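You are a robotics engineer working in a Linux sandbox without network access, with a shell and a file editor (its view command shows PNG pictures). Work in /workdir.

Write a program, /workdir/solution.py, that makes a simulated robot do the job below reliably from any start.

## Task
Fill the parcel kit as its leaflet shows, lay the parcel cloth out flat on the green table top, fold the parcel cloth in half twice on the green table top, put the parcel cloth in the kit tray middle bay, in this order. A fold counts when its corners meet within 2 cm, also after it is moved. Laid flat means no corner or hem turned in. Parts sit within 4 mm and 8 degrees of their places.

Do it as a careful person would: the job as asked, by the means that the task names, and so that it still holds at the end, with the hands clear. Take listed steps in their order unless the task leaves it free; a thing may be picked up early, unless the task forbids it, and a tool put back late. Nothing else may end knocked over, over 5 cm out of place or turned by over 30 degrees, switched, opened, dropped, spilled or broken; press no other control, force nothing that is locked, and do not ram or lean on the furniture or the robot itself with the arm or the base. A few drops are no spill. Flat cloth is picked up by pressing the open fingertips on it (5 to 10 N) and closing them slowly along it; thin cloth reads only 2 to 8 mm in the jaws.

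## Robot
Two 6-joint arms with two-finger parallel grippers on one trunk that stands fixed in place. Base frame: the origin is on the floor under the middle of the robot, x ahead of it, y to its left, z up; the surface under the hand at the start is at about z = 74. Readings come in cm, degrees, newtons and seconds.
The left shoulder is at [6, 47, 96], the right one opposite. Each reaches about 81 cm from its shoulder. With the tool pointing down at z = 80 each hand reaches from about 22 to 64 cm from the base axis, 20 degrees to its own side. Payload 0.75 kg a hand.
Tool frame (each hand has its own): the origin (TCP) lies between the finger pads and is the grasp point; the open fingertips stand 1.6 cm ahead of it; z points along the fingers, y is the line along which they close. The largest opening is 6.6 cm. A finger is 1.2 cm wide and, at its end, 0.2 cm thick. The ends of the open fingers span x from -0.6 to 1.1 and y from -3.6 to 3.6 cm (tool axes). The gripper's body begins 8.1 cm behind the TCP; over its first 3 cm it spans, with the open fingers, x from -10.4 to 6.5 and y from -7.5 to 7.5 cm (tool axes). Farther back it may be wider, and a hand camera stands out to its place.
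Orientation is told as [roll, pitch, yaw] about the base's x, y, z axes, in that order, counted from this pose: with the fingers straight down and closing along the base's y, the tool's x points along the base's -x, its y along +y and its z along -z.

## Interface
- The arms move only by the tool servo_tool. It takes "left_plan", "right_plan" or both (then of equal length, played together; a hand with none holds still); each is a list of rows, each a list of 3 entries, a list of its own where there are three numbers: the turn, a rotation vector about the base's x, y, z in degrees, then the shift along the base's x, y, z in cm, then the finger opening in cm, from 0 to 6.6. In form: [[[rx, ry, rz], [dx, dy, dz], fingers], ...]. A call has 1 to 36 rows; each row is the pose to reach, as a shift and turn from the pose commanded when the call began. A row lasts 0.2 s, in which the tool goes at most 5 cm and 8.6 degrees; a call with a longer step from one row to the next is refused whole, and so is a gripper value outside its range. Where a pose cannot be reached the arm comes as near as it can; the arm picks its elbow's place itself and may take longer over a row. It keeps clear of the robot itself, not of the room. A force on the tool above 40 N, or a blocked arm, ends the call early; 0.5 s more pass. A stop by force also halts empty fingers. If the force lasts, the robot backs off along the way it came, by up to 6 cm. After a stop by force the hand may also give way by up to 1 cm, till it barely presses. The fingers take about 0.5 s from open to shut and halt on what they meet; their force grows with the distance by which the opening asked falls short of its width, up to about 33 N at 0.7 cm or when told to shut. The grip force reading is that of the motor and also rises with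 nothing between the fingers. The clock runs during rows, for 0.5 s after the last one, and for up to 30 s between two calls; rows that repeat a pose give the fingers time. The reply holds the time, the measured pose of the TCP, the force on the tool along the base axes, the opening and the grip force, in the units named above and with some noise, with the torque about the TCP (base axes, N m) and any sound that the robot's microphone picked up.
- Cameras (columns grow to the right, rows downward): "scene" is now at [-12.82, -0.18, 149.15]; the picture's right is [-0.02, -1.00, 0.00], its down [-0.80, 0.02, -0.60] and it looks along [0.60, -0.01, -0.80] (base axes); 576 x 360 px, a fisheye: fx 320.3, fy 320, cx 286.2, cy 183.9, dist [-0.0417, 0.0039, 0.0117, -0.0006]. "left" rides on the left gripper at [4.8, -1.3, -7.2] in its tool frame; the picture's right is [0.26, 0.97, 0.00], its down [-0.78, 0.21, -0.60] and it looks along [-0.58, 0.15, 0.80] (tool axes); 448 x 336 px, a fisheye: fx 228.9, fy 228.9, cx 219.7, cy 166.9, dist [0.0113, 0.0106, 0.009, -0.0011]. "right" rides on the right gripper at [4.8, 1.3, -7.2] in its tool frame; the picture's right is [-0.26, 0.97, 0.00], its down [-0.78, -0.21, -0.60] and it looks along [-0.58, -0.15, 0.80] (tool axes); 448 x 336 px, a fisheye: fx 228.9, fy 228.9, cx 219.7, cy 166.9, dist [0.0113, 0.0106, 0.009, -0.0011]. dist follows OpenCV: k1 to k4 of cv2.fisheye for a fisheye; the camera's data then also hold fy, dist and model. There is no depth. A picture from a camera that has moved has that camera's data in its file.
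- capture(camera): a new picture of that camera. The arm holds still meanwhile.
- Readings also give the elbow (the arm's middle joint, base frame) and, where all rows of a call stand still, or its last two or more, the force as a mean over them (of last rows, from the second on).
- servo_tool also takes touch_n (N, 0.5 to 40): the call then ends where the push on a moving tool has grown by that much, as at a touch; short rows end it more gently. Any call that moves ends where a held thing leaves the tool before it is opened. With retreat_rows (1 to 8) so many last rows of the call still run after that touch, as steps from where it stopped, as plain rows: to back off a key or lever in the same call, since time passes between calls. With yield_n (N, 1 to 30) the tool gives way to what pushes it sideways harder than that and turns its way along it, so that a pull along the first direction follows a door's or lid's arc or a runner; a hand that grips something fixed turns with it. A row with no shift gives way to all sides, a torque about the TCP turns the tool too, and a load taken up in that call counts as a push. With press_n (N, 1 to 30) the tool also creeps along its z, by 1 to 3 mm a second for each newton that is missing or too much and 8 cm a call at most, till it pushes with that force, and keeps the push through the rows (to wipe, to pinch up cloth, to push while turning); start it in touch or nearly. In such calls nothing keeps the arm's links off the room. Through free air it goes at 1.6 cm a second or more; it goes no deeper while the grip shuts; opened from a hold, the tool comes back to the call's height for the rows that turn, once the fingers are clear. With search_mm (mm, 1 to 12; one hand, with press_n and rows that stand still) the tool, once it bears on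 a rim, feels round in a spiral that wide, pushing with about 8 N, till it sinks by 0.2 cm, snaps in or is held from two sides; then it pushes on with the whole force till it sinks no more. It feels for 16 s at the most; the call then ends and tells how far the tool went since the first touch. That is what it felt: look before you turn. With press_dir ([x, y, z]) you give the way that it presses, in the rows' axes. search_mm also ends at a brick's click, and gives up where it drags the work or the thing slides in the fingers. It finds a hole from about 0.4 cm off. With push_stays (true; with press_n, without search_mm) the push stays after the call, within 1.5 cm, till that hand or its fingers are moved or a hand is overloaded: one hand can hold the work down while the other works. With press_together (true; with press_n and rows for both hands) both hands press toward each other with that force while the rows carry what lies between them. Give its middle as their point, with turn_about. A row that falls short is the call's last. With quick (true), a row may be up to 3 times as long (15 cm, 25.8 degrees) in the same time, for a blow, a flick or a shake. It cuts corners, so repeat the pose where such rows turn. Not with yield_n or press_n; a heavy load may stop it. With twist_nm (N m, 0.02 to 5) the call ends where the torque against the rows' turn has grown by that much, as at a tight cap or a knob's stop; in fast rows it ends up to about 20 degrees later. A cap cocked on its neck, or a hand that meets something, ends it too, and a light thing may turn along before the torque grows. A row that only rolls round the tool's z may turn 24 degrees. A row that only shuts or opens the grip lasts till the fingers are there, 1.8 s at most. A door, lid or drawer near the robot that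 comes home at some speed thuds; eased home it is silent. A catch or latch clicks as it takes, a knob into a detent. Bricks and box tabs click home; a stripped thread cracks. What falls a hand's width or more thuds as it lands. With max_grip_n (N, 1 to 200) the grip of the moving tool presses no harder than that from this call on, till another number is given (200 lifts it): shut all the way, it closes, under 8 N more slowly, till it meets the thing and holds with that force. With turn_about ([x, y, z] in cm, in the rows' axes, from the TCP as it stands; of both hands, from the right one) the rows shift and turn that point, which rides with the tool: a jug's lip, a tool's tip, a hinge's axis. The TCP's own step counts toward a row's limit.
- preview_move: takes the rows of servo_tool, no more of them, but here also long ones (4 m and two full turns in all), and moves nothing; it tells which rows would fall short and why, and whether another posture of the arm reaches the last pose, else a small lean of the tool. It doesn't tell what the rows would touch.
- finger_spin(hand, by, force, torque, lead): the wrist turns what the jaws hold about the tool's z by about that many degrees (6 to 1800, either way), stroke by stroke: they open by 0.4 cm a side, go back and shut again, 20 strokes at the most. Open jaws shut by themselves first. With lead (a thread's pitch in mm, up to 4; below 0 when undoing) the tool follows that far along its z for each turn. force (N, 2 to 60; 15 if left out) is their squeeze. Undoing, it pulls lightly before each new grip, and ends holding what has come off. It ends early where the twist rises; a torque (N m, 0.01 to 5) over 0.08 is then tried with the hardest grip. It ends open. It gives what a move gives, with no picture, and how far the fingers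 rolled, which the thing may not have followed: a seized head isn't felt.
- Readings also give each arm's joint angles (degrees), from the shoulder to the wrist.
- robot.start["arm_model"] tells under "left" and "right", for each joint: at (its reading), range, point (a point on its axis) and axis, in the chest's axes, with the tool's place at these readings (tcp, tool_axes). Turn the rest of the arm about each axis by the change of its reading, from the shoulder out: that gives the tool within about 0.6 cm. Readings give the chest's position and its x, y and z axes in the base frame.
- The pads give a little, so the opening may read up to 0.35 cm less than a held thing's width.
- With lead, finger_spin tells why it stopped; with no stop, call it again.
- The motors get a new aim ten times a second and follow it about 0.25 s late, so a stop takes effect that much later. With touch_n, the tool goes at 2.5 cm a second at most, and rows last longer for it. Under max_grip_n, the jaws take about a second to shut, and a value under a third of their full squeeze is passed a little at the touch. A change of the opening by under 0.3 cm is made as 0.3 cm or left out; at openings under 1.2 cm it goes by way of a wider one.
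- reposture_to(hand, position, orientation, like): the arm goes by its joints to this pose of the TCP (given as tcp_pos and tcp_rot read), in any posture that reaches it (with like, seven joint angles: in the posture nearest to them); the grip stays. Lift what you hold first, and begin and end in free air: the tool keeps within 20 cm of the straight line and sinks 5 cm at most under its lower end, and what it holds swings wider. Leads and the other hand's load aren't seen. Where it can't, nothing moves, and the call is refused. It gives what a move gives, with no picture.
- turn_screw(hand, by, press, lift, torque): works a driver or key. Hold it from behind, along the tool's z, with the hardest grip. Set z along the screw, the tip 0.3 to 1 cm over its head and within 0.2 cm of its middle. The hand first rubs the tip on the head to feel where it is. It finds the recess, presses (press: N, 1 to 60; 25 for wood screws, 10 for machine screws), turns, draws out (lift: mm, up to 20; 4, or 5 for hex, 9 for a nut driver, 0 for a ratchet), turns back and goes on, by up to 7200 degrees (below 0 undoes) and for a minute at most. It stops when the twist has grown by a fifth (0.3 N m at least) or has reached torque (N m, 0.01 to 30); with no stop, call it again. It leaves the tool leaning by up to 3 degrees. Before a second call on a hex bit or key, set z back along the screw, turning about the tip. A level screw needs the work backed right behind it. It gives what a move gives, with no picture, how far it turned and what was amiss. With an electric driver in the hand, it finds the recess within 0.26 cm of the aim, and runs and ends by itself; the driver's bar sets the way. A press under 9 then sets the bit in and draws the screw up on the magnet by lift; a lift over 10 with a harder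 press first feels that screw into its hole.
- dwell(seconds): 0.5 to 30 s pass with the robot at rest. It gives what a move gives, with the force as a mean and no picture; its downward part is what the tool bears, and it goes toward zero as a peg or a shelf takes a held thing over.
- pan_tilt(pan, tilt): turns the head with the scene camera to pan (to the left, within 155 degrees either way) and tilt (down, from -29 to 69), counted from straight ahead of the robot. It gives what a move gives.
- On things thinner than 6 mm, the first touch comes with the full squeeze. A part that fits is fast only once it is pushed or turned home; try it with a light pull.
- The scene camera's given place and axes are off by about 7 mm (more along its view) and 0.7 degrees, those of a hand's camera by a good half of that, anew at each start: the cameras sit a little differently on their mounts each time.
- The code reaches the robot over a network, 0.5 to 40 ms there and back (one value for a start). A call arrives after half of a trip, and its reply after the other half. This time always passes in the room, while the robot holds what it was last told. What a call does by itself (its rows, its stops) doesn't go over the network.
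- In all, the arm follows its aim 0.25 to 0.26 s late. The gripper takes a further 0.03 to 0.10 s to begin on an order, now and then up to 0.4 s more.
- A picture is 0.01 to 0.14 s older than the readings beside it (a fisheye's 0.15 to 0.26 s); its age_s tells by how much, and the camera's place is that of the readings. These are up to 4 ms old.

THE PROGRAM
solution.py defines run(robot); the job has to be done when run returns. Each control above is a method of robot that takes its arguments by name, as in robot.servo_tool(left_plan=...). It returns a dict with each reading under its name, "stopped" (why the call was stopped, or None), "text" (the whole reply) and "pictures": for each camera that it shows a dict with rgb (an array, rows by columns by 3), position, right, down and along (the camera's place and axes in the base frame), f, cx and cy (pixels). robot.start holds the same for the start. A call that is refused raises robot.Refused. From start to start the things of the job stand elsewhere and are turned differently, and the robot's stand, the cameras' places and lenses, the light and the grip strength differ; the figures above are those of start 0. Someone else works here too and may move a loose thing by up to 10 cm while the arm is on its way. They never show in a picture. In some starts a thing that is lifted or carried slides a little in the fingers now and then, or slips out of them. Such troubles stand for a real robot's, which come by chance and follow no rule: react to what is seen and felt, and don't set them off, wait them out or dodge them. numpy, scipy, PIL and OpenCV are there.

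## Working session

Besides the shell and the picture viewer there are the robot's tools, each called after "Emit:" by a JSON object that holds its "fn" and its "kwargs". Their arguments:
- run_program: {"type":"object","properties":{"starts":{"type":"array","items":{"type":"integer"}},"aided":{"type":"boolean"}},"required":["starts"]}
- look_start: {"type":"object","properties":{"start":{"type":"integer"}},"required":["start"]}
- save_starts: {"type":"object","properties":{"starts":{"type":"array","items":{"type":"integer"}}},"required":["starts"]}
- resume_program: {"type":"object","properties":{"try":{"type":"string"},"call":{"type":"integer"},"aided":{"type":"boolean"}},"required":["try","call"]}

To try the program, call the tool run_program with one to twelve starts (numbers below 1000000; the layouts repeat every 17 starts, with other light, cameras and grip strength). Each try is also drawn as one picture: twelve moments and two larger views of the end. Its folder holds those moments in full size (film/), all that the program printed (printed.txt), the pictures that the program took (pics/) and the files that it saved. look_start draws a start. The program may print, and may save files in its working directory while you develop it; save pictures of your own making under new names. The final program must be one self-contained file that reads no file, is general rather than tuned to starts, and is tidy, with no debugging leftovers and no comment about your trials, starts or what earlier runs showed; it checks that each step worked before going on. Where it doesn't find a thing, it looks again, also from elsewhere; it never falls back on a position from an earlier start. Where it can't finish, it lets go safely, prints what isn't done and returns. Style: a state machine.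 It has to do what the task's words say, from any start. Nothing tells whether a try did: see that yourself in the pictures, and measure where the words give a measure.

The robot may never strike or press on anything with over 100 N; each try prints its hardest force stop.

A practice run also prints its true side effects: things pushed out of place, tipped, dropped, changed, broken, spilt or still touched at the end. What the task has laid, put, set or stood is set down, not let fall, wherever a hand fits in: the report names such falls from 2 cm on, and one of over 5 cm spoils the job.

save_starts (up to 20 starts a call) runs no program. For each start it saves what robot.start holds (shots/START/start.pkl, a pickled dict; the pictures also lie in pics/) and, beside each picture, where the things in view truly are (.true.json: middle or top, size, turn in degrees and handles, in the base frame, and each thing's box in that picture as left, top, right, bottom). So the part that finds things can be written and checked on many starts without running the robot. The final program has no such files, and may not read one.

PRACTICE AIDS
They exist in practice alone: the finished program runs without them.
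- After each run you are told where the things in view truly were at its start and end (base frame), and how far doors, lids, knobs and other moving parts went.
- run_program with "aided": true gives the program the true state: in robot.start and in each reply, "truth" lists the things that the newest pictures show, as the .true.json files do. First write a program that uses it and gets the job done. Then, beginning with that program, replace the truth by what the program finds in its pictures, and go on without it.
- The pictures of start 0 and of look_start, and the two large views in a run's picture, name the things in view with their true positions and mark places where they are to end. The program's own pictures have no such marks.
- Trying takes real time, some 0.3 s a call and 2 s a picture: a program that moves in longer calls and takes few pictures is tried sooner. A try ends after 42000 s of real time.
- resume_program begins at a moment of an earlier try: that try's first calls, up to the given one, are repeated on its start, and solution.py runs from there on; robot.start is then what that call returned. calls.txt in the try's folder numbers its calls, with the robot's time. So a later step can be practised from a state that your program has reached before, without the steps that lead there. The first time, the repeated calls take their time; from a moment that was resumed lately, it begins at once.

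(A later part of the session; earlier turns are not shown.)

```bash
cd /workdir && wc -l src/*.py && cat src/f_kit.py
```

```text
   324 src/a_base.py
   568 src/b_vision.py
    58 src/c_calib.py
   296 src/d_rig.py
   275 src/e_find.py
   142 src/e_outline.py
   498 src/f_kit.py
   252 src/g_cloth.py
   472 src/h_cloth.py
   151 src/z_job.py
  3036 total
# ---------------------------------------------------------------- filling the kit

class Slot:
    """A place for a shape in a host, whose top is the rim of that place."""

    def __init__(self, shape, host, place):
        self.shape, self.host, self.place, self.thing = shape, host, place, None
        self.spins = np.arange(0, 360, 180 if isinstance(shape, Block) else 90 if shape.sides == 4 else 15)

    @property
    def T(self):
        return self.host.T @ pose(self.place)


def wide(shape):
    return min(OPEN, shape.width + 2.2)


def holds(arm, shape):
    return -shape.give < arm.width - shape.width < 0.35


def grasps(shape, T):
    """Tool poses that hold a shape lying or standing at T, their costs, and a label for how it sits in the hand."""
    if isinstance(shape, Block):
        along, yaw, pitch = mesh(np.arange(-8, 9, 2), (0, 180), (-40, -25, -12, 0, 12, 25, 35)).T
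        poses = pose(along[:, None] * X, tool(yaw, pitch))
        poses[:, 2, 3] = (-1.1 if T[2, 3] > shape.top + 0.2 else -1.7) - lowest_tip(poses)
        return T @ poses, np.abs(along) / 3 + np.abs(pitch - 5) / 40, np.arange(len(poses))
    if T[2, 2] > 0.9:
        yaws = heading(T[:, 0]) + np.arange(0, 360, 90 if shape.sides == 4 else 15)
        yaw, pitch = mesh(yaws, np.arange(-75, 46, 15)).T
        poses = pose(apply(T, shape.grip * Z), tool(yaw, pitch)) @ pose((-0.2, 0, -0.3))
        return poses, (pitch / 30) ** 2 + 0.3 * (pitch < 0), pitch
    height, yaw, pitch, roll = mesh((shape.grip - 0.7, shape.length / 2 + 0.5), heading(T[:, 2]) + np.array([0, 180]),
                                    (-60, -45, -35, -20, 0, 20, 35), (0, -12, 12, -24, 24)).T
    poses = pose(apply(T, height[:, None] * Z), tool(yaw, 0, roll) @ turn(1, pitch)) @ pose((-0.2, 0, -0.7))
    surface = T[2, 3] - shape.profile[0, 1]
    sunk = np.maximum(0, surface + 0.25 - lowest_tip(poses, 0.8 * wide(shape)))
    poses[:, :3, 3] += sunk[:, None] * (Z + np.tan(np.radians(roll))[:, None] * -turn(2, yaw)[..., 1])
    costs = np.abs(pitch) / 90 + (shape.grip - height) / 8 + (roll / 12) ** 2
    return poses, costs, 1000 * height + yaw + pitch / 1000


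def gripped(shape, held):
    """The pose in the hand once the fingers have squared it up."""
    axis = held[:3, 0 if isinstance(shape, Block) else 2]
    R = swing(axis, unit(axis * (1, 0, 1))) @ held[:3, :3]
    if isinstance(shape, Block):
        R = swing(R[:, 1], np.sign(R[1, 1]) * Y) @ R
    elif shape.sides == 4:
        R = R @ turn(2, wrap(heading(R[1]), 90))
    return pose(pos(held) * (1, 0, 1), R)


def carried(shape, before, after):
    """The level move that takes a shape from one pose to the other, or None if it is a large one."""
    if abs(before[2, 2] - after[2, 2]) > 0.3 or abs(before[2, 3] - after[2, 3]) > 0.6:
        return None
    if isinstance(shape, Block):
        centre, spin = np.zeros(3), wrap(heading(after[:, 0]) - heading(before[:, 0]), 180)
    elif before[2, 2] < 0.9:
        centre = shape.length / 2 * Z
        spin = wrap(heading(after[:, 2]) - heading(before[:, 2]), 180 if shape.reversible else 360)
    else:
        centre, spin = np.zeros(3), wrap(heading(after[:, 0]) - heading(before[:, 0]), 90) * (shape.sides == 4)
    a, b = apply(before, centre), apply(after, centre)
    return pose(b, turn(2, spin)) @ pose(-a) if norm(b - a) < 1.5 and abs(spin) < 20 else None


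class Kit:
    """Takes the blocks and parts and seats them, in the leaflet's order."""

    def __init__(self, rig, finder):
        self.rig, self.finder = rig, finder
        self.slots = [Slot(shape, finder.tray, (0, side * TRAY.SIDE_BAY, TRAY.FLOOR + 4))
                      for shape, side in ((BLACK, 1), (PINK, -1))]
        for shape, block, holes in ((REEL, finder.black, (0, 3)), (BOTTLE, finder.black, (1, 2)),
                                    (CANDLE, finder.pink, (0, 4)), (WAX, finder.pink, (1, 3)), (SEAL, finder.pink, (2,))):
            self.slots += [Slot(shape, block, (block.shape.holes[k][0], 0, -4)) for k in holes]

    @property
    def slot(self):
        return next((slot for slot in self.slots if not slot.thing), None)

    # ------------------------------------------------------------ planning

    def picks(self, arm, thing):
        """The best (cost, tool pose, pose in the hand) for each way to hold the thing, cheapest first."""
        shape, best = thing.shape, {}
        variants = [thing.T]
        if not thing.standing and shape.reversible:
            variants.append(thing.T @ pose(shape.length * Z, turn(0, 180)))
        for k, T in enumerate(variants):
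            poses, costs, labels = grasps(shape, T)
            costs = costs + self.rig.effort(arm, poses, backed(poses, 7), wide(shape), [thing])
            for n in np.argsort(costs)[:np.isfinite(costs).sum()]:
                if (k, labels[n]) not in best:
                    best[k, labels[n]] = costs[n], poses[n], gripped(shape, inv(poses[n]) @ T)
        return sorted(best.values(), key=lambda entry: entry[0])

    def seat_pose(self, held, spins):
        poses = self.slot.T @ pose(R=turn(2, spins)) @ inv(held)
        poses[..., 2, 3] += np.maximum(0.05, self.slot.host.T[2, 3] + 0.25 - lowest_tip(poses))
        return poses

    def seating(self, helds):
        """For each pose in the right hand, the cost and the spin of the best way to seat it."""
        slot = self.slot
        poses = self.seat_pose(np.array(helds)[:, None], slot.spins).reshape(-1, 4, 4)
        costs = self.rig.effort(self.rig.right, poses, shifted(poses, 7 * Z), min(OPEN, slot.shape.width + 1.0),
                            [slot.host, self.finder.tray])
        costs = (costs + 20 * (poses[:, 2, 2] > -0.75)).reshape(len(helds), -1)
        return costs.min(1), slot.spins[costs.argmin(1)]

    def free_spots(self, thing):
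        """Spots on the table for a thing, their costs and the room around them, best first."""
        finder = self.finder
        spots = mesh(np.arange(24, 58, 1.5), np.arange(-45, 45, 1.5))
        others = [t for t in self.rig.things if t.T is not None and t is not thing]
        room = np.min([t.distance(on_table(spots, 1.0)) for t in others] + [TRAY.beside(finder.tray.T, spots)], 0)
        room = np.minimum(room, spots[:, 0] - finder.front + 3)
        reach = norm(spots - self.rig.right.shoulder[:2])
        costs = (np.maximum(0, reach - 55) / 4 + 3 * (reach > 68) + np.maximum(0, 7 - room) ** 2 / 8
                 + np.maximum(0, 29 - spots[:, 0]) / 6 + norm(spots - thing.middle[:2]) / 100)
        if thing.shape is not self.slot.shape:
            costs += 5 * (norm(spots - thing.middle[:2]) < 10)
        order = np.argsort(np.where(room > 2.8, costs, np.inf))[:(room > 2.8).sum()]
        return spots[order], costs[order], room[order]

    def staging(self, arm, thing, held, free):
        """The cost and the thing's pose for the best free spot from which the right hand can take it."""
        shape, (spots, costs, room) = thing.shape, free
        postures = [(0, 2.8, pose(4 * Z))] if isinstance(shape, Block) else [
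            (0, 2.8, np.eye(4)), (8, 6.5, shifted(shape.lying((0, 0), 0), -TABLE * Z))]
        for extra, need, posture in postures:
            grasp = posture @ inv(held)
            if grasp[2, 2] > -0.2 or lowest_tip(grasp) < 0:
                continue
            roomy = np.flatnonzero(room > need)
            for batch in (roomy[:12], roomy[12:80:2], roomy[80::4]):
                index, spins = mesh(batch, np.arange(0, 360, 15)).T
                places = pose(on_table(spots[index]), turn(2, spins))
                able = np.flatnonzero(arm.ik(places @ grasp)[1] > 4)
                if isinstance(shape, Block):
                    able = able[self.finder.vacant(apply(places[able] @ posture, shape.skin)[..., :2], thing)]
                able = able[::1 + len(able) // 150]
                poses = places[able] @ grasp
                total = costs[index[able]] + self.rig.effort(arm, poses, backed(poses, 7), wide(shape), [thing])
                if np.isfinite(total).any():
                    return extra + total.min(), places[able[total.argmin()]] @ posture
        return np.inf, None

    def handover(self, block, left_ways):
        """The best (cost, left way, block's pose in the air, pose in the right hand) for passing a block on."""
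        left, right = self.rig.arms
        poses, costs, _ = grasps(block.shape, np.eye(4))
        costs = costs + self.seating(inv(poses))[0]
        x, y, z, yaw = mesh((33, 29, 38), (0, -5, 5), (93, 97), np.arange(0, 360, 22.5)).T
        stages = pose(np.c_[x, y, z], turn(2, yaw))
        takers = [(costs[k], poses[k], right.hand(poses[k]), right.ik(stages @ poses[k])[1] > 1)
                  for k in np.argsort(costs)[:np.isfinite(costs).sum()]]
        givers = [(way, left.hand(inv(way[2])), left.ik(stages @ inv(way[2]))[1] > 1) for way in left_ways]
        pairs = sorted(itertools.product(givers, takers), key=lambda pair: pair[0][0][0] + pair[1][0])
        for (way, left_hand, left_able), (cost, taking, right_hand, right_able) in pairs:
            giving, near = inv(way[2]), stages[left_able & right_able]
            if not len(near) or norm(pos(giving) - pos(taking)) < 5 or apart(left_hand, right_hand) < 2.5:
                continue
            efforts = sum(self.rig.effort(arm, near @ T, backed(near @ T, 8), OPEN, [block])
                          for arm, T in ((left, giving), (right, taking)))
            for k in np.argsort(efforts)[:4]:
                if np.isfinite(efforts[k]) and apart(left.balls(near[k] @ giving, OPEN),
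                                                     right.balls(near[k] @ taking, OPEN)) > 2.2:
                    return way[0] + cost + efforts[k], way, near[k], inv(taking)
        return np.inf, None, None, None

    def plan(self, thing):
        """The cheapest (cost, arm, tool pose, next state) with which to take a thing."""
        left, right = self.rig.arms
        wanted = thing.shape is self.slot.shape
        detour = 4 * thing.standing + 6 * thing.handled
        ways = {right: self.picks(right, thing)}
        plans = [(np.inf, None, None, None)]
        if wanted and thing.standing and ways[right]:
            extras = self.seating([held for _, _, held in ways[right]])[0]
            plans += [(cost + extra, right, T, "seat") for (cost, T, _), extra in zip(ways[right], extras)]
        best = min(plans, key=lambda p: p[0])
        if best[0] < max(detour, 1):
            return best
        ways[left] = self.picks(left, thing)
        if wanted and isinstance(thing.shape, Block):
            cost, way, _, _ = self.handover(thing, ways[left])
            if cost + 2 < best[0]:
                best = (cost + 2, left, way[1], "pass on")
            detour += 20
        free = self.free_spots(thing)
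        for cost, T, held, arm in sorted((way + (arm,) for arm in ways for way in ways[arm]), key=lambda w: w[0])[:40]:
            if cost + detour + 0.5 < best[0]:
                total = cost + detour + self.staging(arm, thing, held, free)[0]
                best = min(best, (total, arm, T, "set down"), key=lambda p: p[0])
        return best

    def choose(self):
        """The thing to take next and its plan: one for the next slot, or else one that stands in its way."""
        loose = [t for t in self.finder.loose([self.finder.black, self.finder.pink] + self.finder.parts)
                 if t.T is not None]
        wanted = sorted((t for t in loose if t.shape is self.slot.shape),
                        key=lambda t: norm(t.middle - self.rig.right.shoulder) + 30 * (not t.standing))
        if not wanted:
            raise Retry(f"no {self.slot.shape.name} is in sight")
        neighbours = sorted((t for t in loose if t not in wanted), key=lambda t: t.distance(wanted[0].middle))
        for thing in wanted + neighbours[:3]:
            plan = self.plan(thing)
            log('plan', thing.shape.name, thing.T, plan[0], plan[1] and plan[1].name, plan[2:])  # DBG
            if plan[1]:
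                return thing, plan
        raise Retry(f"no hand can get at the {self.slot.shape.name}")

    # ------------------------------------------------------------ taking

    def spot(self, thing, view):
        """Measures where a thing on the table is now."""
        if isinstance(thing.shape, Part):
            return self.finder.track(thing, [view])
        return self.finder.find_block(thing, view)

    def take(self):
        """Picks up the next thing; tells what is to be done with it."""
        rig = self.rig
        thing, (_, arm, grasp, errand) = self.choose()
        shape = thing.shape
        rig.park(rig.other(arm))
        arm.grip = wide(shape)
        rig.go(arm, backed(grasp, 7))
        for _ in range(3):
            before, view = thing.T, rig.picture(arm)
            if not self.spot(thing, view):
                snap('lost', view, [(shape, before)])  # DBG
                self.finder.lose(thing)
                raise Retry(f"the {shape.name} is not where it was")
            log('spot', shape.name, thing.T, pos(thing.T) - pos(before), dbg.truth(thing), 'grasp', grasp)  # DBG
            snap('spot', view, [(shape, thing.T)])  # DBG
            self.finder.refresh(view)
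            change = carried(shape, before, thing.T)
            if change is None:
                return "take"
            grasp = change @ grasp
            if norm(apply(change, thing.middle) - thing.middle) < 0.6:
                break
        if not np.isfinite(self.rig.effort(arm, grasp[None], backed(grasp, 4)[None], wide(shape), [thing])[0]):
            return "take"
        rig.slide(arm, backed(grasp, 4), grasp, step=2.0)
        self.grip(arm, thing)
        rig.slide(arm, shifted(arm.tcp, 5 * Z), step=2.0)
        self.inspect(arm)
        return errand

    def grip(self, arm, thing):
        self.rig.fingers({arm: 0}, thing.shape.squeeze)
        log('grip', thing.shape.name, arm.width, thing.shape.width, arm.force)  # DBG
        if not holds(arm, thing.shape):
            width = arm.width
            self.let_go(arm, wide(thing.shape))
            if isinstance(thing.shape, Part):
                self.finder.lose(thing)
            raise Retry(f"the fingers shut to {width} cm, not on the {thing.shape.name}")
        T = thing.T
        if not thing.standing and thing.shape.reversible and apply(inv(T), pos(arm.tcp))[2] < thing.shape.length / 2:
            T = T @ pose(thing.shape.length * Z, turn(0, 180))
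        arm.load = thing
        arm.held = arm.taken = gripped(thing.shape, inv(arm.tcp) @ T)

    def let_go(self, arm, opening, away=7):
        self.rig.fingers({arm: opening})
        arm.load = None
        self.rig.slide(arm, backed(arm.tcp, away), step=2.0)

    def inspect(self, arm):
        """Measures how the load sits in the fingers; gives the view, with the load hidden."""
        thing, tcp = arm.load, arm.tcp
        shape = thing.shape
        if not holds(arm, shape):
            raise Retry(f"the {shape.name} has left the fingers")
        view = self.rig.picture(arm)
        T = tcp @ arm.taken
        if isinstance(shape, Block):
            shape = shape.squashed(arm.width)
            starts = [tcp @ pose((x, 0, z), turn(1, tilt)) @ arm.taken
                      for x, z, tilt in ((0, 0, 0), (0, 0.6, 0), (0, 0, 6), (0, 0, -6), (0.7, 0, 0), (-0.7, 0, 0))]
            firm, loose = (1, 1, 1, 0.2, 0.1, 0.1), (2, 4, 1.5, 0.5, 0.15, 0.4)
        else:
            x, z, tilt = mesh(np.linspace(-1.2, 1.2, 13), np.linspace(-0.5, 1.5, 9), np.linspace(-24, 24, 13)).T
            poses = tcp @ pose(np.c_[x, 0 * x, z], turn(1, tilt)) @ arm.taken
            scores = shape.rate([view], poses) - 0.03 * (np.abs(x) + np.abs(z) + np.abs(tilt) / 15)
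            starts = [T, tcp @ arm.held] + [poses[k] for k in np.argsort(-scores)[:2]]
            firm, loose = (0.5, 0.7, 0.01, 0.1, 0.06, 0.05), (0.7, 4, 0.01, 0.25, 0.08, 0.5)
        fit = Fit([view], shape, T, firm, (5, 3, 2), tcp, 1.0)
        slipped = max((Fit([view], shape, start, loose, (8, 5, 3, 2), tcp) for start in starts), key=lambda f: f.count)
        log('inspect', shape.name, [(f.count, round(f.quality, 2), (pos(f.T) - pos(T)) @ tcp[:3, :3], rotvec(f.T[:3, :3] @ T[:3, :3].T) @ tcp[:3, :3]) for f in (fit, slipped)])  # DBG
        if slipped.quality > max(0.35, fit.quality + 0.13):
            fit, arm.taken = slipped, inv(tcp) @ slipped.T
        if fit.quality > 0.25:
            arm.held = inv(tcp) @ fit.T
        thing.T = tcp @ arm.held
        log('   held', fit is slipped, dbg.truth(thing))  # DBG
        snap('inspect', view, [(shape, T), (shape, thing.T)]); keep('inspect%04d' % dbg.STATE['n'], (view.rgb, view.lens, view.frame, view.hidden, view.reference, tcp, T, shape.name, arm.width))  # DBG
        view.hide(apply(thing.T, shape.skin), 5)
        return view

    # ------------------------------------------------------------ passing on

    def pass_block(self):
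        rig, (left, right) = self.rig, self.rig.arms
        block = left.load
        _, _, stage, held = self.handover(block, [(0, None, left.held)])
        if stage is None:
            raise Retry("the hands cannot meet on the block")
        rig.go(left, stage @ inv(left.held))
        self.inspect(left)
        right.grip = OPEN
        rig.go(right, backed(block.T @ inv(held), 7))
        view = rig.picture(right)
        fit = Fit([view], block.shape.squashed(left.width), block.T, (1, 1, 1, 0.3, 0.3, 0.2), (8, 5, 3, 2), trust=1.0)
        log('pass', fit.count, fit.quality, block.T, fit.T); snap('pass', view, [(block.shape.squashed(left.width), fit.T)])  # DBG
        if not holds(left, block.shape):
            raise Retry(f"the {block.shape.name} has left the fingers")
        block.T = fit.T if fit.quality > 0.35 else block.T
        grasp = block.T @ inv(held)
        rig.slide(right, backed(grasp, 3), grasp, step=1.5)
        self.grip(right, block)
        self.let_go(left, OPEN, 8)
        rig.park(left)

    def set_down(self, arm):
        rig, thing = self.rig, arm.load
        _, target = self.staging(arm, thing, arm.held, self.free_spots(thing))
        if target is None:
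            raise Retry(f"no free spot for the {thing.shape.name}")
        rig.go(arm, shifted(target @ inv(arm.held), 3 * Z))
        self.inspect(arm)
        goal = target @ inv(arm.held)
        rig.slide(arm, shifted(goal, 1.0 * Z), step=2.0)
        rig.slide(arm, goal, step=0.6, free=False)
        log('set down', target, pos(arm.tcp) - pos(goal), arm.force, goal)  # DBG
        thing.T = target
        thing.handled += thing.standing
        self.let_go(arm, wide(thing.shape))

    def abandon(self, arm):
        """Gets rid of the load: on a free spot, or else straight down on whatever is below."""
        try:
            self.set_down(arm)
        except Retry:
            if arm.load:
                drop = apply(arm.tcp @ arm.held, arm.load.shape.skin)[:, 2].min() - TABLE
                self.rig.follow({arm: self.rig.way(arm, [shifted(arm.tcp, -drop * Z)], 1.0)}, free=False, touch_n=6)
                self.let_go(arm, wide(arm.load.shape))

    # ------------------------------------------------------------ seating

    def sight_host(self, arm):
        """Measures the load, and the place of what it goes into; tells whether that was found at rest."""
        host = self.slot.host
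        view = self.inspect(arm)
        view.floor = host.T[2, 3] - 0.5
        for other in self.rig.things:
            if other.placed and isinstance(other.shape, Part):
                view.hide(apply(other.T, other.shape.skin * (1.15, 1.15, 1)), 2)
        fit = Fit([view], host.shape, host.T, (0.3, 0.3, 0.7, 0.2, 0.2, 0.08), (6, 4, 2))
        log('host', fit.count, fit.quality, pos(fit.T) - pos(host.T), rotvec(fit.T[:3, :3] @ host.T[:3, :3].T), dbg.truth(host)); snap('host', view, [(host.shape, fit.T)])  # DBG
        if fit.quality < 0.3:
            fit = self.finder.find_slab(host, view, 3, (0.3, 0.3, 1.5, 0.5, 0.5, 0.08), least=0.3)
        if not fit:
            raise Retry(f"the {host.shape.name} is not where it was")
        moved = norm(pos(fit.T)[:2] - pos(host.T)[:2])
        self.finder.lay(host, fit.T)
        return moved < 0.7

    def over(self, arm, spin, height):
        """The tool pose with the load's lowest point so high above the rim."""
        T = self.seat_pose(arm.held, spin)
        return shifted(T, (self.slot.host.T[2, 3] + height - apply(T @ arm.held, self.slot.shape.skin)[:, 2].min()) * Z)

    def vantage(self, arm, view, T):
        """A tool pose near T at which the load and the fingers, as this view has them, hide little of the tray's rim."""
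        tray, view = self.finder.tray, copy.copy(view)
        points, along, _ = TRAY.edges(tray.T, view.eye)
        crosswise = np.abs(along @ tray.T[:3, 1]) > 0.7
        shifts = mesh((0, -4, 4), (0, -4, 4, -7, 7), (0, 3, 6))
        poses = shifted(T, shifts)
        costs = norm(shifts) / 25 + self.rig.effort(arm, poses, poses, arm.width, [])
        for k, own in enumerate(poses):
            view.frame = own @ arm.mount
            seen = view.sees(points) & (norm(points - pos(self.slot.T)) < 22)
            costs[k] += 8 / (1 + seen[crosswise].sum()) + 15 / (1 + seen[~crosswise].sum())
        log('vantage', shifts[costs.argmin()], costs.min(), costs[0])  # DBG
        return poses[costs.argmin()]

    def sink_in(self, arm, spin):
        """Lowers a part straight into its hole; tells whether it went in."""
        self.rig.slide(arm, self.over(arm, spin, 0.45), step=1.5)
        self.rig.settle(arm, self.over(arm, spin, 0.45), pos(arm.held))
        return self.lower(arm, self.over(arm, spin, -0.7)) and self.lower(arm, self.seat_pose(arm.held, spin))

    def tip_in(self, arm, spin):
        """Lowers one end of a block into its bay and against the end wall, then the other; tells whether it is in."""
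        rig, home = self.rig, self.slot.T @ pose(R=turn(2, spin))

        def tipped(end, past, height, tilt):
            edge = pose((end * arm.load.shape.half[0], 0, -4))
            return home @ edge @ pose((end * past, 0, height - TRAY.FLOOR), turn(1, end * tilt)) @ inv(arm.held @ edge)

        end = max((1, -1), key=lambda e: arm.ik(tipped(e, -0.7, -1.2, 6))[1])
        rig.slide(arm, tipped(end, -0.7, 2.0, 6), tipped(end, -0.7, 0.6, 6), step=1.5)
        rig.settle(arm, tipped(end, -0.7, 0.6, 6), pos(arm.held), 0.12)
        if not self.lower(arm, tipped(end, -0.7, -1.2, 6)):
            return False
        rig.slide(arm, tipped(end, 0.45, -1.2, 6), tipped(end, 0.45, -1.2, 0), step=0.45, free=False)
        if not self.lower(arm, shifted(self.seat_pose(arm.held, spin), 0.15 * end * home[:3, 0])):
            return False
        self.inspect(arm)
        return abs(arm.load.T[2, 0]) < 0.05 and arm.load.T[2, 3] < home[2, 3] + 1.2

    def seat(self):
        rig, arm, slot = self.rig, self.rig.right, self.slot
        thing, block = arm.load, isinstance(slot.shape, Block)
        view = self.inspect(arm) if block else None
        (cost,), (spin,) = self.seating([arm.held])
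        if not np.isfinite(cost):
            raise Retry(f"the {slot.shape.name} sits badly in the hand")
        for attempt in range(4):
            above = self.over(arm, spin, 3.0)
            if block:
                above = self.vantage(arm, view, above)
            if attempt:
                rig.slide(arm, shifted(arm.tcp, (above - arm.tcp)[2, 3] * Z), above, step=1.5)
            else:
                rig.go(arm, above)
            if self.sight_host(arm) and (self.tip_in if block else self.sink_in)(arm, spin):
                break
        else:
            raise Retry(f"the {slot.shape.name} does not go in")
        thing.T = slot.T @ pose(R=turn(2, spin))
        rig.fingers({arm: slot.shape.width + 1.0})
        arm.load = None
        if block:
            self.press(arm, thing)
        rig.slide(arm, shifted(arm.tcp, 6 * Z), step=2.0)
        if not self.shows(thing, rig.picture(arm)):
            if not block:
                self.finder.lose(thing)
            raise Retry(f"the {slot.shape.name} is not seen in its place")
        thing.placed, slot.thing = True, thing
        log('seated', slot.shape.name, dbg.truth(thing))  # DBG

    def lower(self, arm, goal):
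        """Lowers the tool; tells whether it got there."""
        stopped = self.rig.follow({arm: self.rig.way(arm, [goal], 0.8)}, free=False)
        log('lower', pos(arm.tcp) - pos(goal), arm.force, arm.width)  # DBG
        return not stopped and arm.tcp[2, 3] - goal[2, 3] < 0.35

    def press(self, arm, block):
        """Pushes a block down with a fingertip on each side of its top."""
        touching = shifted(arm.tcp, (block.T[2, 3] - lowest_tip(arm.tcp)) * Z)
        self.rig.slide(arm, shifted(touching, 3 * Z), step=2.0)
        self.rig.fingers({arm: 4.0})
        self.lower(arm, shifted(touching, -0.3 * Z))

    def shows(self, thing, view):
        """Whether this view shows the thing in the next slot."""
        shape = thing.shape
        view.floor = self.slot.host.T[2, 3]
        if isinstance(shape, Block):
            found = self.finder.find_block(thing, view, 3)
            log('shows', found, thing.T, self.slot.T); snap('shows', view, [(shape, thing.T)])  # DBG
            return found and thing.T[2, 2] > 0.9995 and norm((pos(thing.T) - pos(self.slot.T)) * (1, 1, 3)) < 1.5
        value = shape.score(view, pos(thing.T)[None], thing.T[None, :3, 2])[0][0]
        log('shows', shape.name, value, Fit([view], shape, thing.T, (1, 1, 3, 0.15, 0.15, 0.1), (5, 3, 2)).quality); snap('shows', view, [(shape, thing.T)])  # DBG
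        return value > 0.2

    def check_slot(self):
        """Looks whether a thing that was lost at the next slot sits in it after all."""
        rig, slot, finder = self.rig, self.slot, self.finder
        thing = next((t for t in finder.loose(rig.things) if t.shape is slot.shape
                      and (t.T is None or isinstance(t.shape, Block))), None)
        last = None if thing is None else finder.trace if thing.T is None else pos(thing.T)
        if last is not None and norm((last - pos(slot.T))[:2]) < 3:
            for pitch in (0, 25):
                goal = rig.viewpoint(rig.right, pos(slot.T) + 4 * Z, 22, pitches=(pitch, pitch - 10))
                if goal is not None and not slot.thing:
                    rig.go(rig.right, goal)
                    thing.T = slot.T
                    if self.shows(thing, rig.picture(rig.right)):
                        thing.placed, slot.thing = True, thing
                    elif isinstance(thing.shape, Part):
                        thing.T = None
```

```bash
cd /workdir && cat src/a_base.py src/z_job.py
```

```text
"""Fills the parcel kit, then lays out, folds and stows the parcel cloth.

The job is a state machine (see Job.STATES). Lengths are cm, angles degrees,
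poses 4 x 4 matrices in the base frame.
"""
import copy
import itertools
import sys; sys.path.insert(0, '/workdir/dev'); import dbg; from dbg import log, snap, keep  # DBG

import cv2
import numpy as np
from scipy.optimize import least_squares

TABLE = 74.0
X, Y, Z = np.eye(3)
DOWN = np.diag([-1.0, 1.0, -1.0])
OPEN = 6.6
TIP = 1.6
PAD = np.array([0.25, 0.0, TIP])
VERBOSE = False  # DBG


class Retry(Exception):
    """A step did not work; its state may be entered again."""


# ---------------------------------------------------------------- geometry

def rot(vector):
    return cv2.Rodrigues(np.radians(np.asarray(vector, float)))[0]


def rotvec(R):
    axis = np.array([R[2, 1] - R[1, 2], R[0, 2] - R[2, 0], R[1, 0] - R[0, 1]]) / 2
    sine, cosine = np.linalg.norm(axis), (np.trace(R) - 1) / 2
    if sine < 1e-6 and cosine < 0:
        return np.degrees(cv2.Rodrigues(np.ascontiguousarray(R))[0].ravel())
    return axis / max(sine, 1e-12) * np.degrees(np.arctan2(sine, cosine))


def turn(axis, angle):
    """Rotation matrices about base axis 0, 1 or 2, for an angle or an array of angles."""
    a = np.radians(angle)
    i, j = (axis + 1) % 3, (axis + 2) % 3
    R = np.zeros(np.shape(a) + (3, 3))
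    R[..., axis, axis] = 1
    R[..., i, i] = R[..., j, j] = np.cos(a)
    R[..., j, i] = np.sin(a)
    R[..., i, j] = -np.sin(a)
    return R


def pose(p=(0, 0, 0), R=np.eye(3)):
    p = np.asarray(p, float)
    T = np.zeros(np.broadcast_shapes(p.shape[:-1], R.shape[:-2]) + (4, 4))
    T[..., :3, :3], T[..., :3, 3], T[..., 3, 3] = R, p, 1
    return T


def inv(T):
    return np.linalg.inv(T)


def pos(T):
    return T[..., :3, 3]


def apply(T, points):
    return np.asarray(points) @ np.swapaxes(T[..., :3, :3], -1, -2) + (
        pos(T) if T.ndim == 2 else pos(T)[..., None, :])


def shifted(T, by):
    return pose(pos(T) + by, T[..., :3, :3])


def norm(v):
    return np.linalg.norm(v, axis=-1)


def unit(v):
    return v / (norm(v)[..., None] + 1e-12)


def heading(v):
    return np.degrees(np.arctan2(v[..., 1], v[..., 0]))


def wrap(angle, period=360):
    return (angle + period / 2) % period - period / 2


def on_table(xy, height=0.0):
    xy = np.asarray(xy, float)[..., :2]
    return np.concatenate([xy, np.broadcast_to(TABLE + height, xy.shape[:-1])[..., None]], -1)


def tool(yaw, pitch=0.0, roll=0.0):
    """Tool orientation; a positive pitch raises the hand camera's side."""
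    return turn(2, yaw) @ turn(1, pitch) @ turn(0, roll) @ DOWN


def swing(a, b):
    """The shortest rotation that takes direction a to direction b."""
    axis = np.cross(a, b)
    return rot(unit(axis) * np.degrees(np.arctan2(norm(axis), a @ b)))


def mesh(*axes):
    return np.stack(np.meshgrid(*axes, indexing="ij"), -1).reshape(-1, len(axes))


def around(centre, radius, step):
    span = np.arange(-round(radius / step), round(radius / step) + 1) * step
    offsets = mesh(span, span)
    return np.asarray(centre)[:2] + offsets[norm(offsets) <= radius + 1e-6]


# ---------------------------------------------------------------- one arm

def finger_points(opening, depths):
    """Corners and mid-sides of both wedge-shaped fingers at these tool z."""
    points = []
    for z in depths:
        back = TIP - z
        low, high = max(-0.6 - 0.33 * back, -3.0), min(1.1 + 0.35 * back, 3.5)
        thick = min(0.2 + 0.42 * back, 3.8)
        points.append(mesh(np.linspace(low, high, 3 + int(back / 2)), opening / 2 + np.array([0, thick]), [z]))
    one = np.vstack(points)
    return one, one * [1, -1, 1]


def lowest_tip(poses, opening=0.0):
    return apply(poses, mesh((-0.6, 1.1), (-opening / 2, opening / 2), [TIP]))[..., 2].min(-1)


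def backed(poses, distance):
    return poses @ pose(-distance * Z)


class Arm:
    """Kinematics, shape, calibration and servo state of one arm."""

    BODY = np.array([[x, y, -9.2, 2.4] for x in (-1.3, 1.3) for y in (-5.6, -2.8, 0, 2.8, 5.6)]
                    + [[-8.6, 0, -11.3, 3.0], [-5.0, 0, -12.0, 1.8], [5.2, 0, -7.9, 2.0]]
                    + [[0, 0, z, 4.0] for z in (-13.5, -17.0, -20.5)])

    def __init__(self, name, start):
        model = start["arm_model"][name]
        points, at = np.array(model["point"]), np.array(model["at"])
        self.name = name
        self.sign = np.sign(model["axis"][0][2])
        self.shoulder = points[1] + start["chest position"]
        upper = points[3] - points[1]
        self.lengths = norm(np.array([upper, points[5] - points[3], model["tcp"] - points[5]]))
        outward = upper @ turn(2, self.sign * at[0])[:, 0]
        self.crank = np.degrees(np.arctan2(outward, upper[2])) - at[1]
        self.low, self.high = np.array(model["range"])[[0, 1, 3, 4, 5, 6]].T + [[6], [-6]]
        self.low[[0, 2, 3, 4]], self.high[[0, 2, 3]] = (-100, 21, -110, 14), (110, 160, 110)
        self.offsets = np.zeros(6)
        self.read(start)
        mount = inv(self.fk(self.q)) @ camera_pose(start["pictures"][name])
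        self.mount = pose((4.83, 1.28 * np.sign(mount[1, 3]), -7.25), mount[:3, :3])
        self.command = pose(np.array(start[name + "_tcp_pos"]) + 0.9 * Z, DOWN)
        self.grip = OPEN
        self.load = self.held = self.taken = self.sight = None
        self.leads = np.zeros(6)
        # Per joint: friction's dead band, sag per N m of weight, and what else it trails by just here.
        self.trail = np.array([[0.23, 0.43, 0.43, 0.14, 0.11, 0.38], [0, 0.14, 0.15, 0.9, 0.9, 0], [0] * 6])
        self.doubt = np.diag(np.r_[[0.3] * 6, 0.25 * self.trail[0], [0, 0.04, 0.04, 0.4, 0.4, 0.4], [0.1] * 6] ** 2)
        self.park = pose([24, 58 * np.sign(self.shoulder[1]), 106], tool(20 * np.sign(self.shoulder[1])))

    def read(self, reply):
        roll, pitch, yaw = reply[self.name + "_tcp_rot"]
        self.q = self.ik(pose(reply[self.name + "_tcp_pos"], tool(yaw, pitch, roll)))[0]
        self.width = reply[self.name + "_gripper_width"]
        self.force = np.array(reply[self.name + "_contact_force"])

    @property
    def joints(self):
        return self.q + self.offsets

    @property
    def tcp(self):
        return self.fk(self.joints)

    def chain(self, q):
        """Elbow, wrist and tool pose."""
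        yaw = turn(2, self.sign * q[..., 0])
        elbow = self.shoulder + self.lengths[0] * (yaw @ turn(1, q[..., 1] + self.crank))[..., 2]
        forearm = yaw @ turn(1, q[..., 1] + q[..., 2])
        wrist = elbow + self.lengths[1] * forearm[..., 2]
        R = forearm @ turn(2, self.sign * q[..., 3]) @ turn(1, q[..., 4]) @ turn(2, self.sign * q[..., 5])
        return elbow, wrist, pose(wrist + self.lengths[2] * R[..., 2], R)

    def fk(self, q):
        return self.chain(q)[2]

    def ik(self, T):
        """Joint angles, and how many degrees they keep from their limits (below 0: out of reach)."""
        upper, fore, hand = self.lengths
        wrist = pos(T) - hand * T[..., :3, 2] - self.shoulder
        cosine = (norm(wrist) ** 2 - upper ** 2 - fore ** 2) / (2 * upper * fore)
        bend = np.arccos(np.clip(cosine, -1, 1))
        lean = (np.arctan2(norm(wrist[..., :2]), wrist[..., 2])
                - np.arctan2(fore * np.sin(bend), upper + fore * np.cos(bend)))
        yaw, lean, bend = heading(wrist), np.degrees(lean), np.degrees(bend)
        M = np.swapaxes(turn(2, yaw) @ turn(1, lean + bend), -1, -2) @ T[..., :3, :3]
        q = np.stack([self.sign * yaw, lean - self.crank, bend + self.crank,
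                      self.sign * heading(M[..., :, 2]),
                      np.degrees(np.arccos(np.clip(M[..., 2, 2], -1, 1))),
                      self.sign * np.degrees(np.arctan2(M[..., 2, 1], -M[..., 2, 0]))], -1)
        return q, np.minimum(q - self.low, self.high - q).min(-1)

    def balls(self, T, opening):
        """Centres and radii of balls that cover the arm with its tool at T."""
        fingers = np.vstack(finger_points(opening, (TIP, 0.7, -0.3, -1.5, -3.0, -4.5, -6.0)))
        elbow, wrist, _ = self.chain(self.ik(T)[0])
        share = np.linspace(0, 1, 7)[:, None]
        links = [a[..., None, :] * (1 - share) + b[..., None, :] * share
                 for a, b in ((wrist, elbow), (elbow, (elbow + self.shoulder) / 2))]
        centres = np.concatenate([apply(T, np.vstack([fingers, self.BODY[:, :3]]))] + links, -2)
        return centres, np.r_[np.zeros(len(fingers)), self.BODY[:, 3], [4.0] * 14]

    def hand(self, T):
        """The balls that cover the open hand alone."""
        centres, radii = self.balls(T, OPEN)
        return centres[:-14], radii[:-14]

    def line(self, A, B, step=3.0):
        """Joint angles along the straight way from A to B, with gentle ends."""
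        spin = rotvec(B[:3, :3] @ A[:3, :3].T)
        shares = eased(max(norm(pos(B) - pos(A)) / step, norm(spin) / min(6.5, 4 * step)))
        return self.ik(np.array([pose(pos(A) + s * (pos(B) - pos(A)), rot(s * spin) @ A[:3, :3]) for s in shares]))[0]

    def sweep(self, a, b):
        """Joint angles along the straight way from joint angles a to b."""
        T = self.fk(np.linspace(a, b, 13))
        spins = [norm(rotvec(R)) for R in T[1:, :3, :3] @ T[:-1, :3, :3].swapaxes(1, 2)]
        rows = 12 * max(norm(np.diff(pos(T), axis=0)).max() / 3.8, max(spins) / 6.5)
        return a + eased(rows)[:, None] * (b - a)

    def weight(self, q):
        """The torque of the arm's weight on each joint."""
        elbow, wrist, T = self.chain(q)
        yaw = turn(2, self.sign * q[..., 0])
        forearm = yaw @ turn(1, q[..., 1] + q[..., 2])
        masses = (((self.shoulder + elbow) / 2, 0.8), ((elbow + wrist) / 2, 0.73), (wrist, 0.12),
                  (apply(T, [[-0.5, 0, -11]])[..., 0, :], 0.75))
        joints = ((yaw[..., 1], self.shoulder, 0), (yaw[..., 1], elbow, 1), (self.sign * forearm[..., 2], wrist, 3),
                  ((forearm @ turn(2, self.sign * q[..., 3]))[..., 1], wrist, 3), (self.sign * T[..., :3, 2], wrist, 3))
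        torques = [sum(-0.0981 * mass * np.cross(axis, centre - point)[..., 2] for centre, mass in masses[first:])
                   for axis, point, first in joints]
        return np.stack([0 * torques[0]] + torques, -1)

    def pressing(self, q, force):
        """The joint angles to aim at so that the tool, held up at q, presses straight down."""
        levers = np.degrees(self.fk(q + 0.01 * np.eye(6))[:, 2, 3] - self.fk(q)[2, 3])
        return q - force * levers * self.trail[1]

    def commands(self, path):
        """The poses to command for a path, leading each joint by what it trails."""
        moves = np.diff(np.vstack([self.joints, path]), axis=0)
        leads = np.sign(moves) * (np.abs(moves) > 0.012)
        for k in range(1, len(path)):
            if not moves[k].any():
                leads[k] = leads[k - 1]
        if np.abs(moves).sum(0).max() < 1:
            leads *= np.where(leads * self.leads < 0, 0.65, 1)
        self.leads = leads[-1]
        share = np.exp(-np.abs(moves).sum(0).max() / 40)
        kept = np.r_[np.ones(18), [share] * 6]
        self.trail[2] *= share
        self.doubt = self.doubt * np.outer(kept, kept) + (1 - share ** 2) * np.diag(
            np.r_[np.zeros(6), 0.15 * self.trail[0], np.zeros(6), [0.11] * 6] ** 2)
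        band, sag, rest = self.trail
        return self.fk(path - self.offsets + leads * band - sag * self.weight(path) - rest)

    def learn(self, moved):
        """Updates the supposed command and the trailing from where a free move came to rest."""
        q = self.ik(self.command)[0]
        slopes = [(self.ik(nudged(self.command, 0.01 * e))[0] - q) / 0.01 for e in np.eye(6)]
        factors = np.array([-np.sign(self.leads), self.weight(self.joints), np.ones(6)])
        H = np.hstack([np.array(slopes).T] + [np.diag(f) for f in factors])
        noise = np.diag(np.where((self.leads * moved > 0.03) & (np.abs(self.leads) == 1), 0.05, 1.5 * self.trail[0]) ** 2)
        miss = self.q - q - (factors * self.trail).sum(0)
        spread = H @ self.doubt @ H.T + noise
        log('learn', self.name, miss, 'band', self.trail[0], 'sag', self.trail[1], 'F', self.force) if VERBOSE else 0  # DBG
        if miss @ inv(spread) @ miss > 60:
            log('learn: outlier', self.name, miss)  # DBG
            self.command = self.fk(q + miss)
            self.distrust()
            return
        gain = self.doubt @ H.T @ inv(spread)
        self.command = nudged(self.command, gain[:6] @ miss)
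        self.trail += (gain[6:] @ miss).reshape(3, 6)
        self.trail[0] = np.clip(self.trail[0], 0.02, 1.0)
        self.doubt += np.diag([1e-5] * 6 + [1e-4] * 6 + [0] * 6 + [3e-4] * 6) - gain @ H @ self.doubt

    def resync(self):
        """After a stop the command is only known to be near the reading."""
        self.command = self.fk(self.q - self.trail[1] * self.weight(self.joints))
        self.distrust()

    def distrust(self):
        self.doubt[:6], self.doubt[:, :6] = 0, 0
        self.doubt[:6, :6] = np.diag([1.5] * 3 + [0.8] * 3) ** 2


def nudged(T, by):
    return pose(pos(T) + by[3:], T[:3, :3] @ rot(by[:3]))


def eased(rows):
    """Shares of a way that takes so many rows at full speed, slower at both ends."""
    steps = np.r_[0.45, np.ones(int(np.ceil(max(rows - 1.2, 0)))), 0.55, 0.2]
    return np.cumsum(steps) / steps.sum()


def camera_pose(picture):
    u, _, v = np.linalg.svd(np.array([picture["right"], picture["down"], picture["along"]], float).T)
    return pose(picture["position"], u @ v)


# ---------------------------------------------------------------- the job

class Job:
    """The state machine. Each state gives the name of the next one."""

    PATIENCE = 14

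    def __init__(self, robot):
        self.rig = Rig(robot)
        self.finder = Finder(self.rig)
        self.kit = Kit(self.rig, self.finder)
        self.cloth = Cloth(self.rig, self.finder)
        self.calibrated = False
        self.views = []

    @property
    def carrier(self):
        return next((arm for arm in self.rig.arms[::-1] if arm.load), None)

    @property
    def progress(self):
        return sum(slot.thing is not None for slot in self.kit.slots) + self.cloth.stage

    def wake(self):
        rig = self.rig
        rig.call("pan_tilt", pan=-3, tilt=52)
        rig.must({arm: arm.line(arm.tcp, pose(pos(arm.tcp) * (0, 1, 0) + (28, 0, 106), DOWN)) for arm in rig.arms})
        rig.park(*rig.arms)
        return "calibrate"

    def calibrate(self):
        self.finder.overview()
        snap('scene', self.finder.scene)  # DBG
        self.views = self.finder.calibrate()
        self.calibrated = True
        return "survey"

    def survey(self):
        self.finder.look_around(self.views)
        for t in self.finder.parts: log(t.shape.name, t.T, dbg.truth(t) if t.T is not None else '')  # DBG
        self.views = []
        return "take"

    def take(self):
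        return self.kit.take() if self.kit.slot else "inspect"

    def pass_on(self):
        self.kit.pass_block()
        return "seat"

    def set_down(self):
        self.kit.set_down(self.carrier)
        return "take"

    def seat(self):
        self.kit.seat()
        return "take"

    def inspect(self):
        return self.cloth.inspect()

    def spread(self):
        return self.cloth.spread()

    def fetch(self):
        return self.cloth.fetch()

    def fold(self):
        return self.cloth.fold()

    def stow(self):
        return self.cloth.stow()

    def check(self):
        return self.cloth.check()

    def regain(self):
        """Lays down whatever of the cloth the hands still hold."""
        self.cloth.put_down()
        return "inspect"

    def recover(self):
        """Frees the hands, looks at everything anew, and goes back to the step that is due."""
        rig, finder, kit = self.rig, self.finder, self.kit
        for arm in rig.arms[::-1]:
            if arm.load and not holds(arm, arm.load.shape):
                if rig.other(arm).load is None:
                    arm.load.T = arm.tcp @ arm.held
                    finder.lose(arm.load)
                arm.load = None
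        if rig.left.load and rig.right.load:
            kit.let_go(rig.left, OPEN, 8)
        for arm in rig.arms:
            if not arm.load and arm.grip < 1:
                rig.fingers({arm: OPEN})
            rig.rise(arm)
        if not self.calibrated:
            rig.park(*rig.arms)
            return "calibrate"
        if not self.carrier:
            kit.check_slot()
        rig.park(*rig.arms)
        tray = finder.tray.T
        finder.refresh(finder.overview())
        snap('recover', finder.scene)  # DBG
        if not self.carrier:
            finder.look_around([finder.scene], (False, True), finder.trace)
            return "take"
        moved = norm(pos(finder.tray.T) - pos(tray)) > 1
        return "seat" if moved and self.carrier is rig.right and self.carrier.load.standing else "set down"

    def give_up(self):
        """Puts down what the hands hold, and tells what is left to do."""
        left = [f"the {slot.shape.name} is not in its place" for slot in self.kit.slots if not slot.thing]
        print("Not done:", "; ".join(left + list(Cloth.DUTIES[self.cloth.stage:])))
        for arm in self.rig.arms[::-1]:
            if arm.load:
                self.kit.abandon(arm)
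        if not self.kit.slot:
            self.cloth.put_down()
        return "finish"

    def finish(self):
        for arm in self.rig.arms:
            self.rig.rise(arm)
        self.rig.park(*self.rig.arms)
        return "done"

    STATES = {"wake": wake, "calibrate": calibrate, "survey": survey, "take": take, "pass on": pass_on,
              "set down": set_down, "seat": seat, "recover": recover, "inspect": inspect, "spread": spread,
              "fetch": fetch, "fold": fold, "stow": stow, "check": check, "regain": regain,
              "give up": give_up, "finish": finish}

    def run(self, state="wake"):
        best, idle = self.progress, 0
        while state != "done":
            dbg.mark(self, state, globals())  # DBG
            try:
                state = self.STATES[state](self)
            except Retry as problem:
                print(f"{state}: {problem}")
                log('RETRY', problem)  # DBG
                state = {"give up": "finish", "finish": "done"}.get(state, "recover" if self.kit.slot else "regain")
            best, idle = max(best, self.progress), 0 if self.progress > best else idle + 1
            if idle == self.PATIENCE and state not in ("finish", "done"):
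                state = "give up"


def run(robot):
    if (again := dbg.resumed(robot, globals())): return again[0].run(again[1])  # DBG
    Job(robot).run()
```

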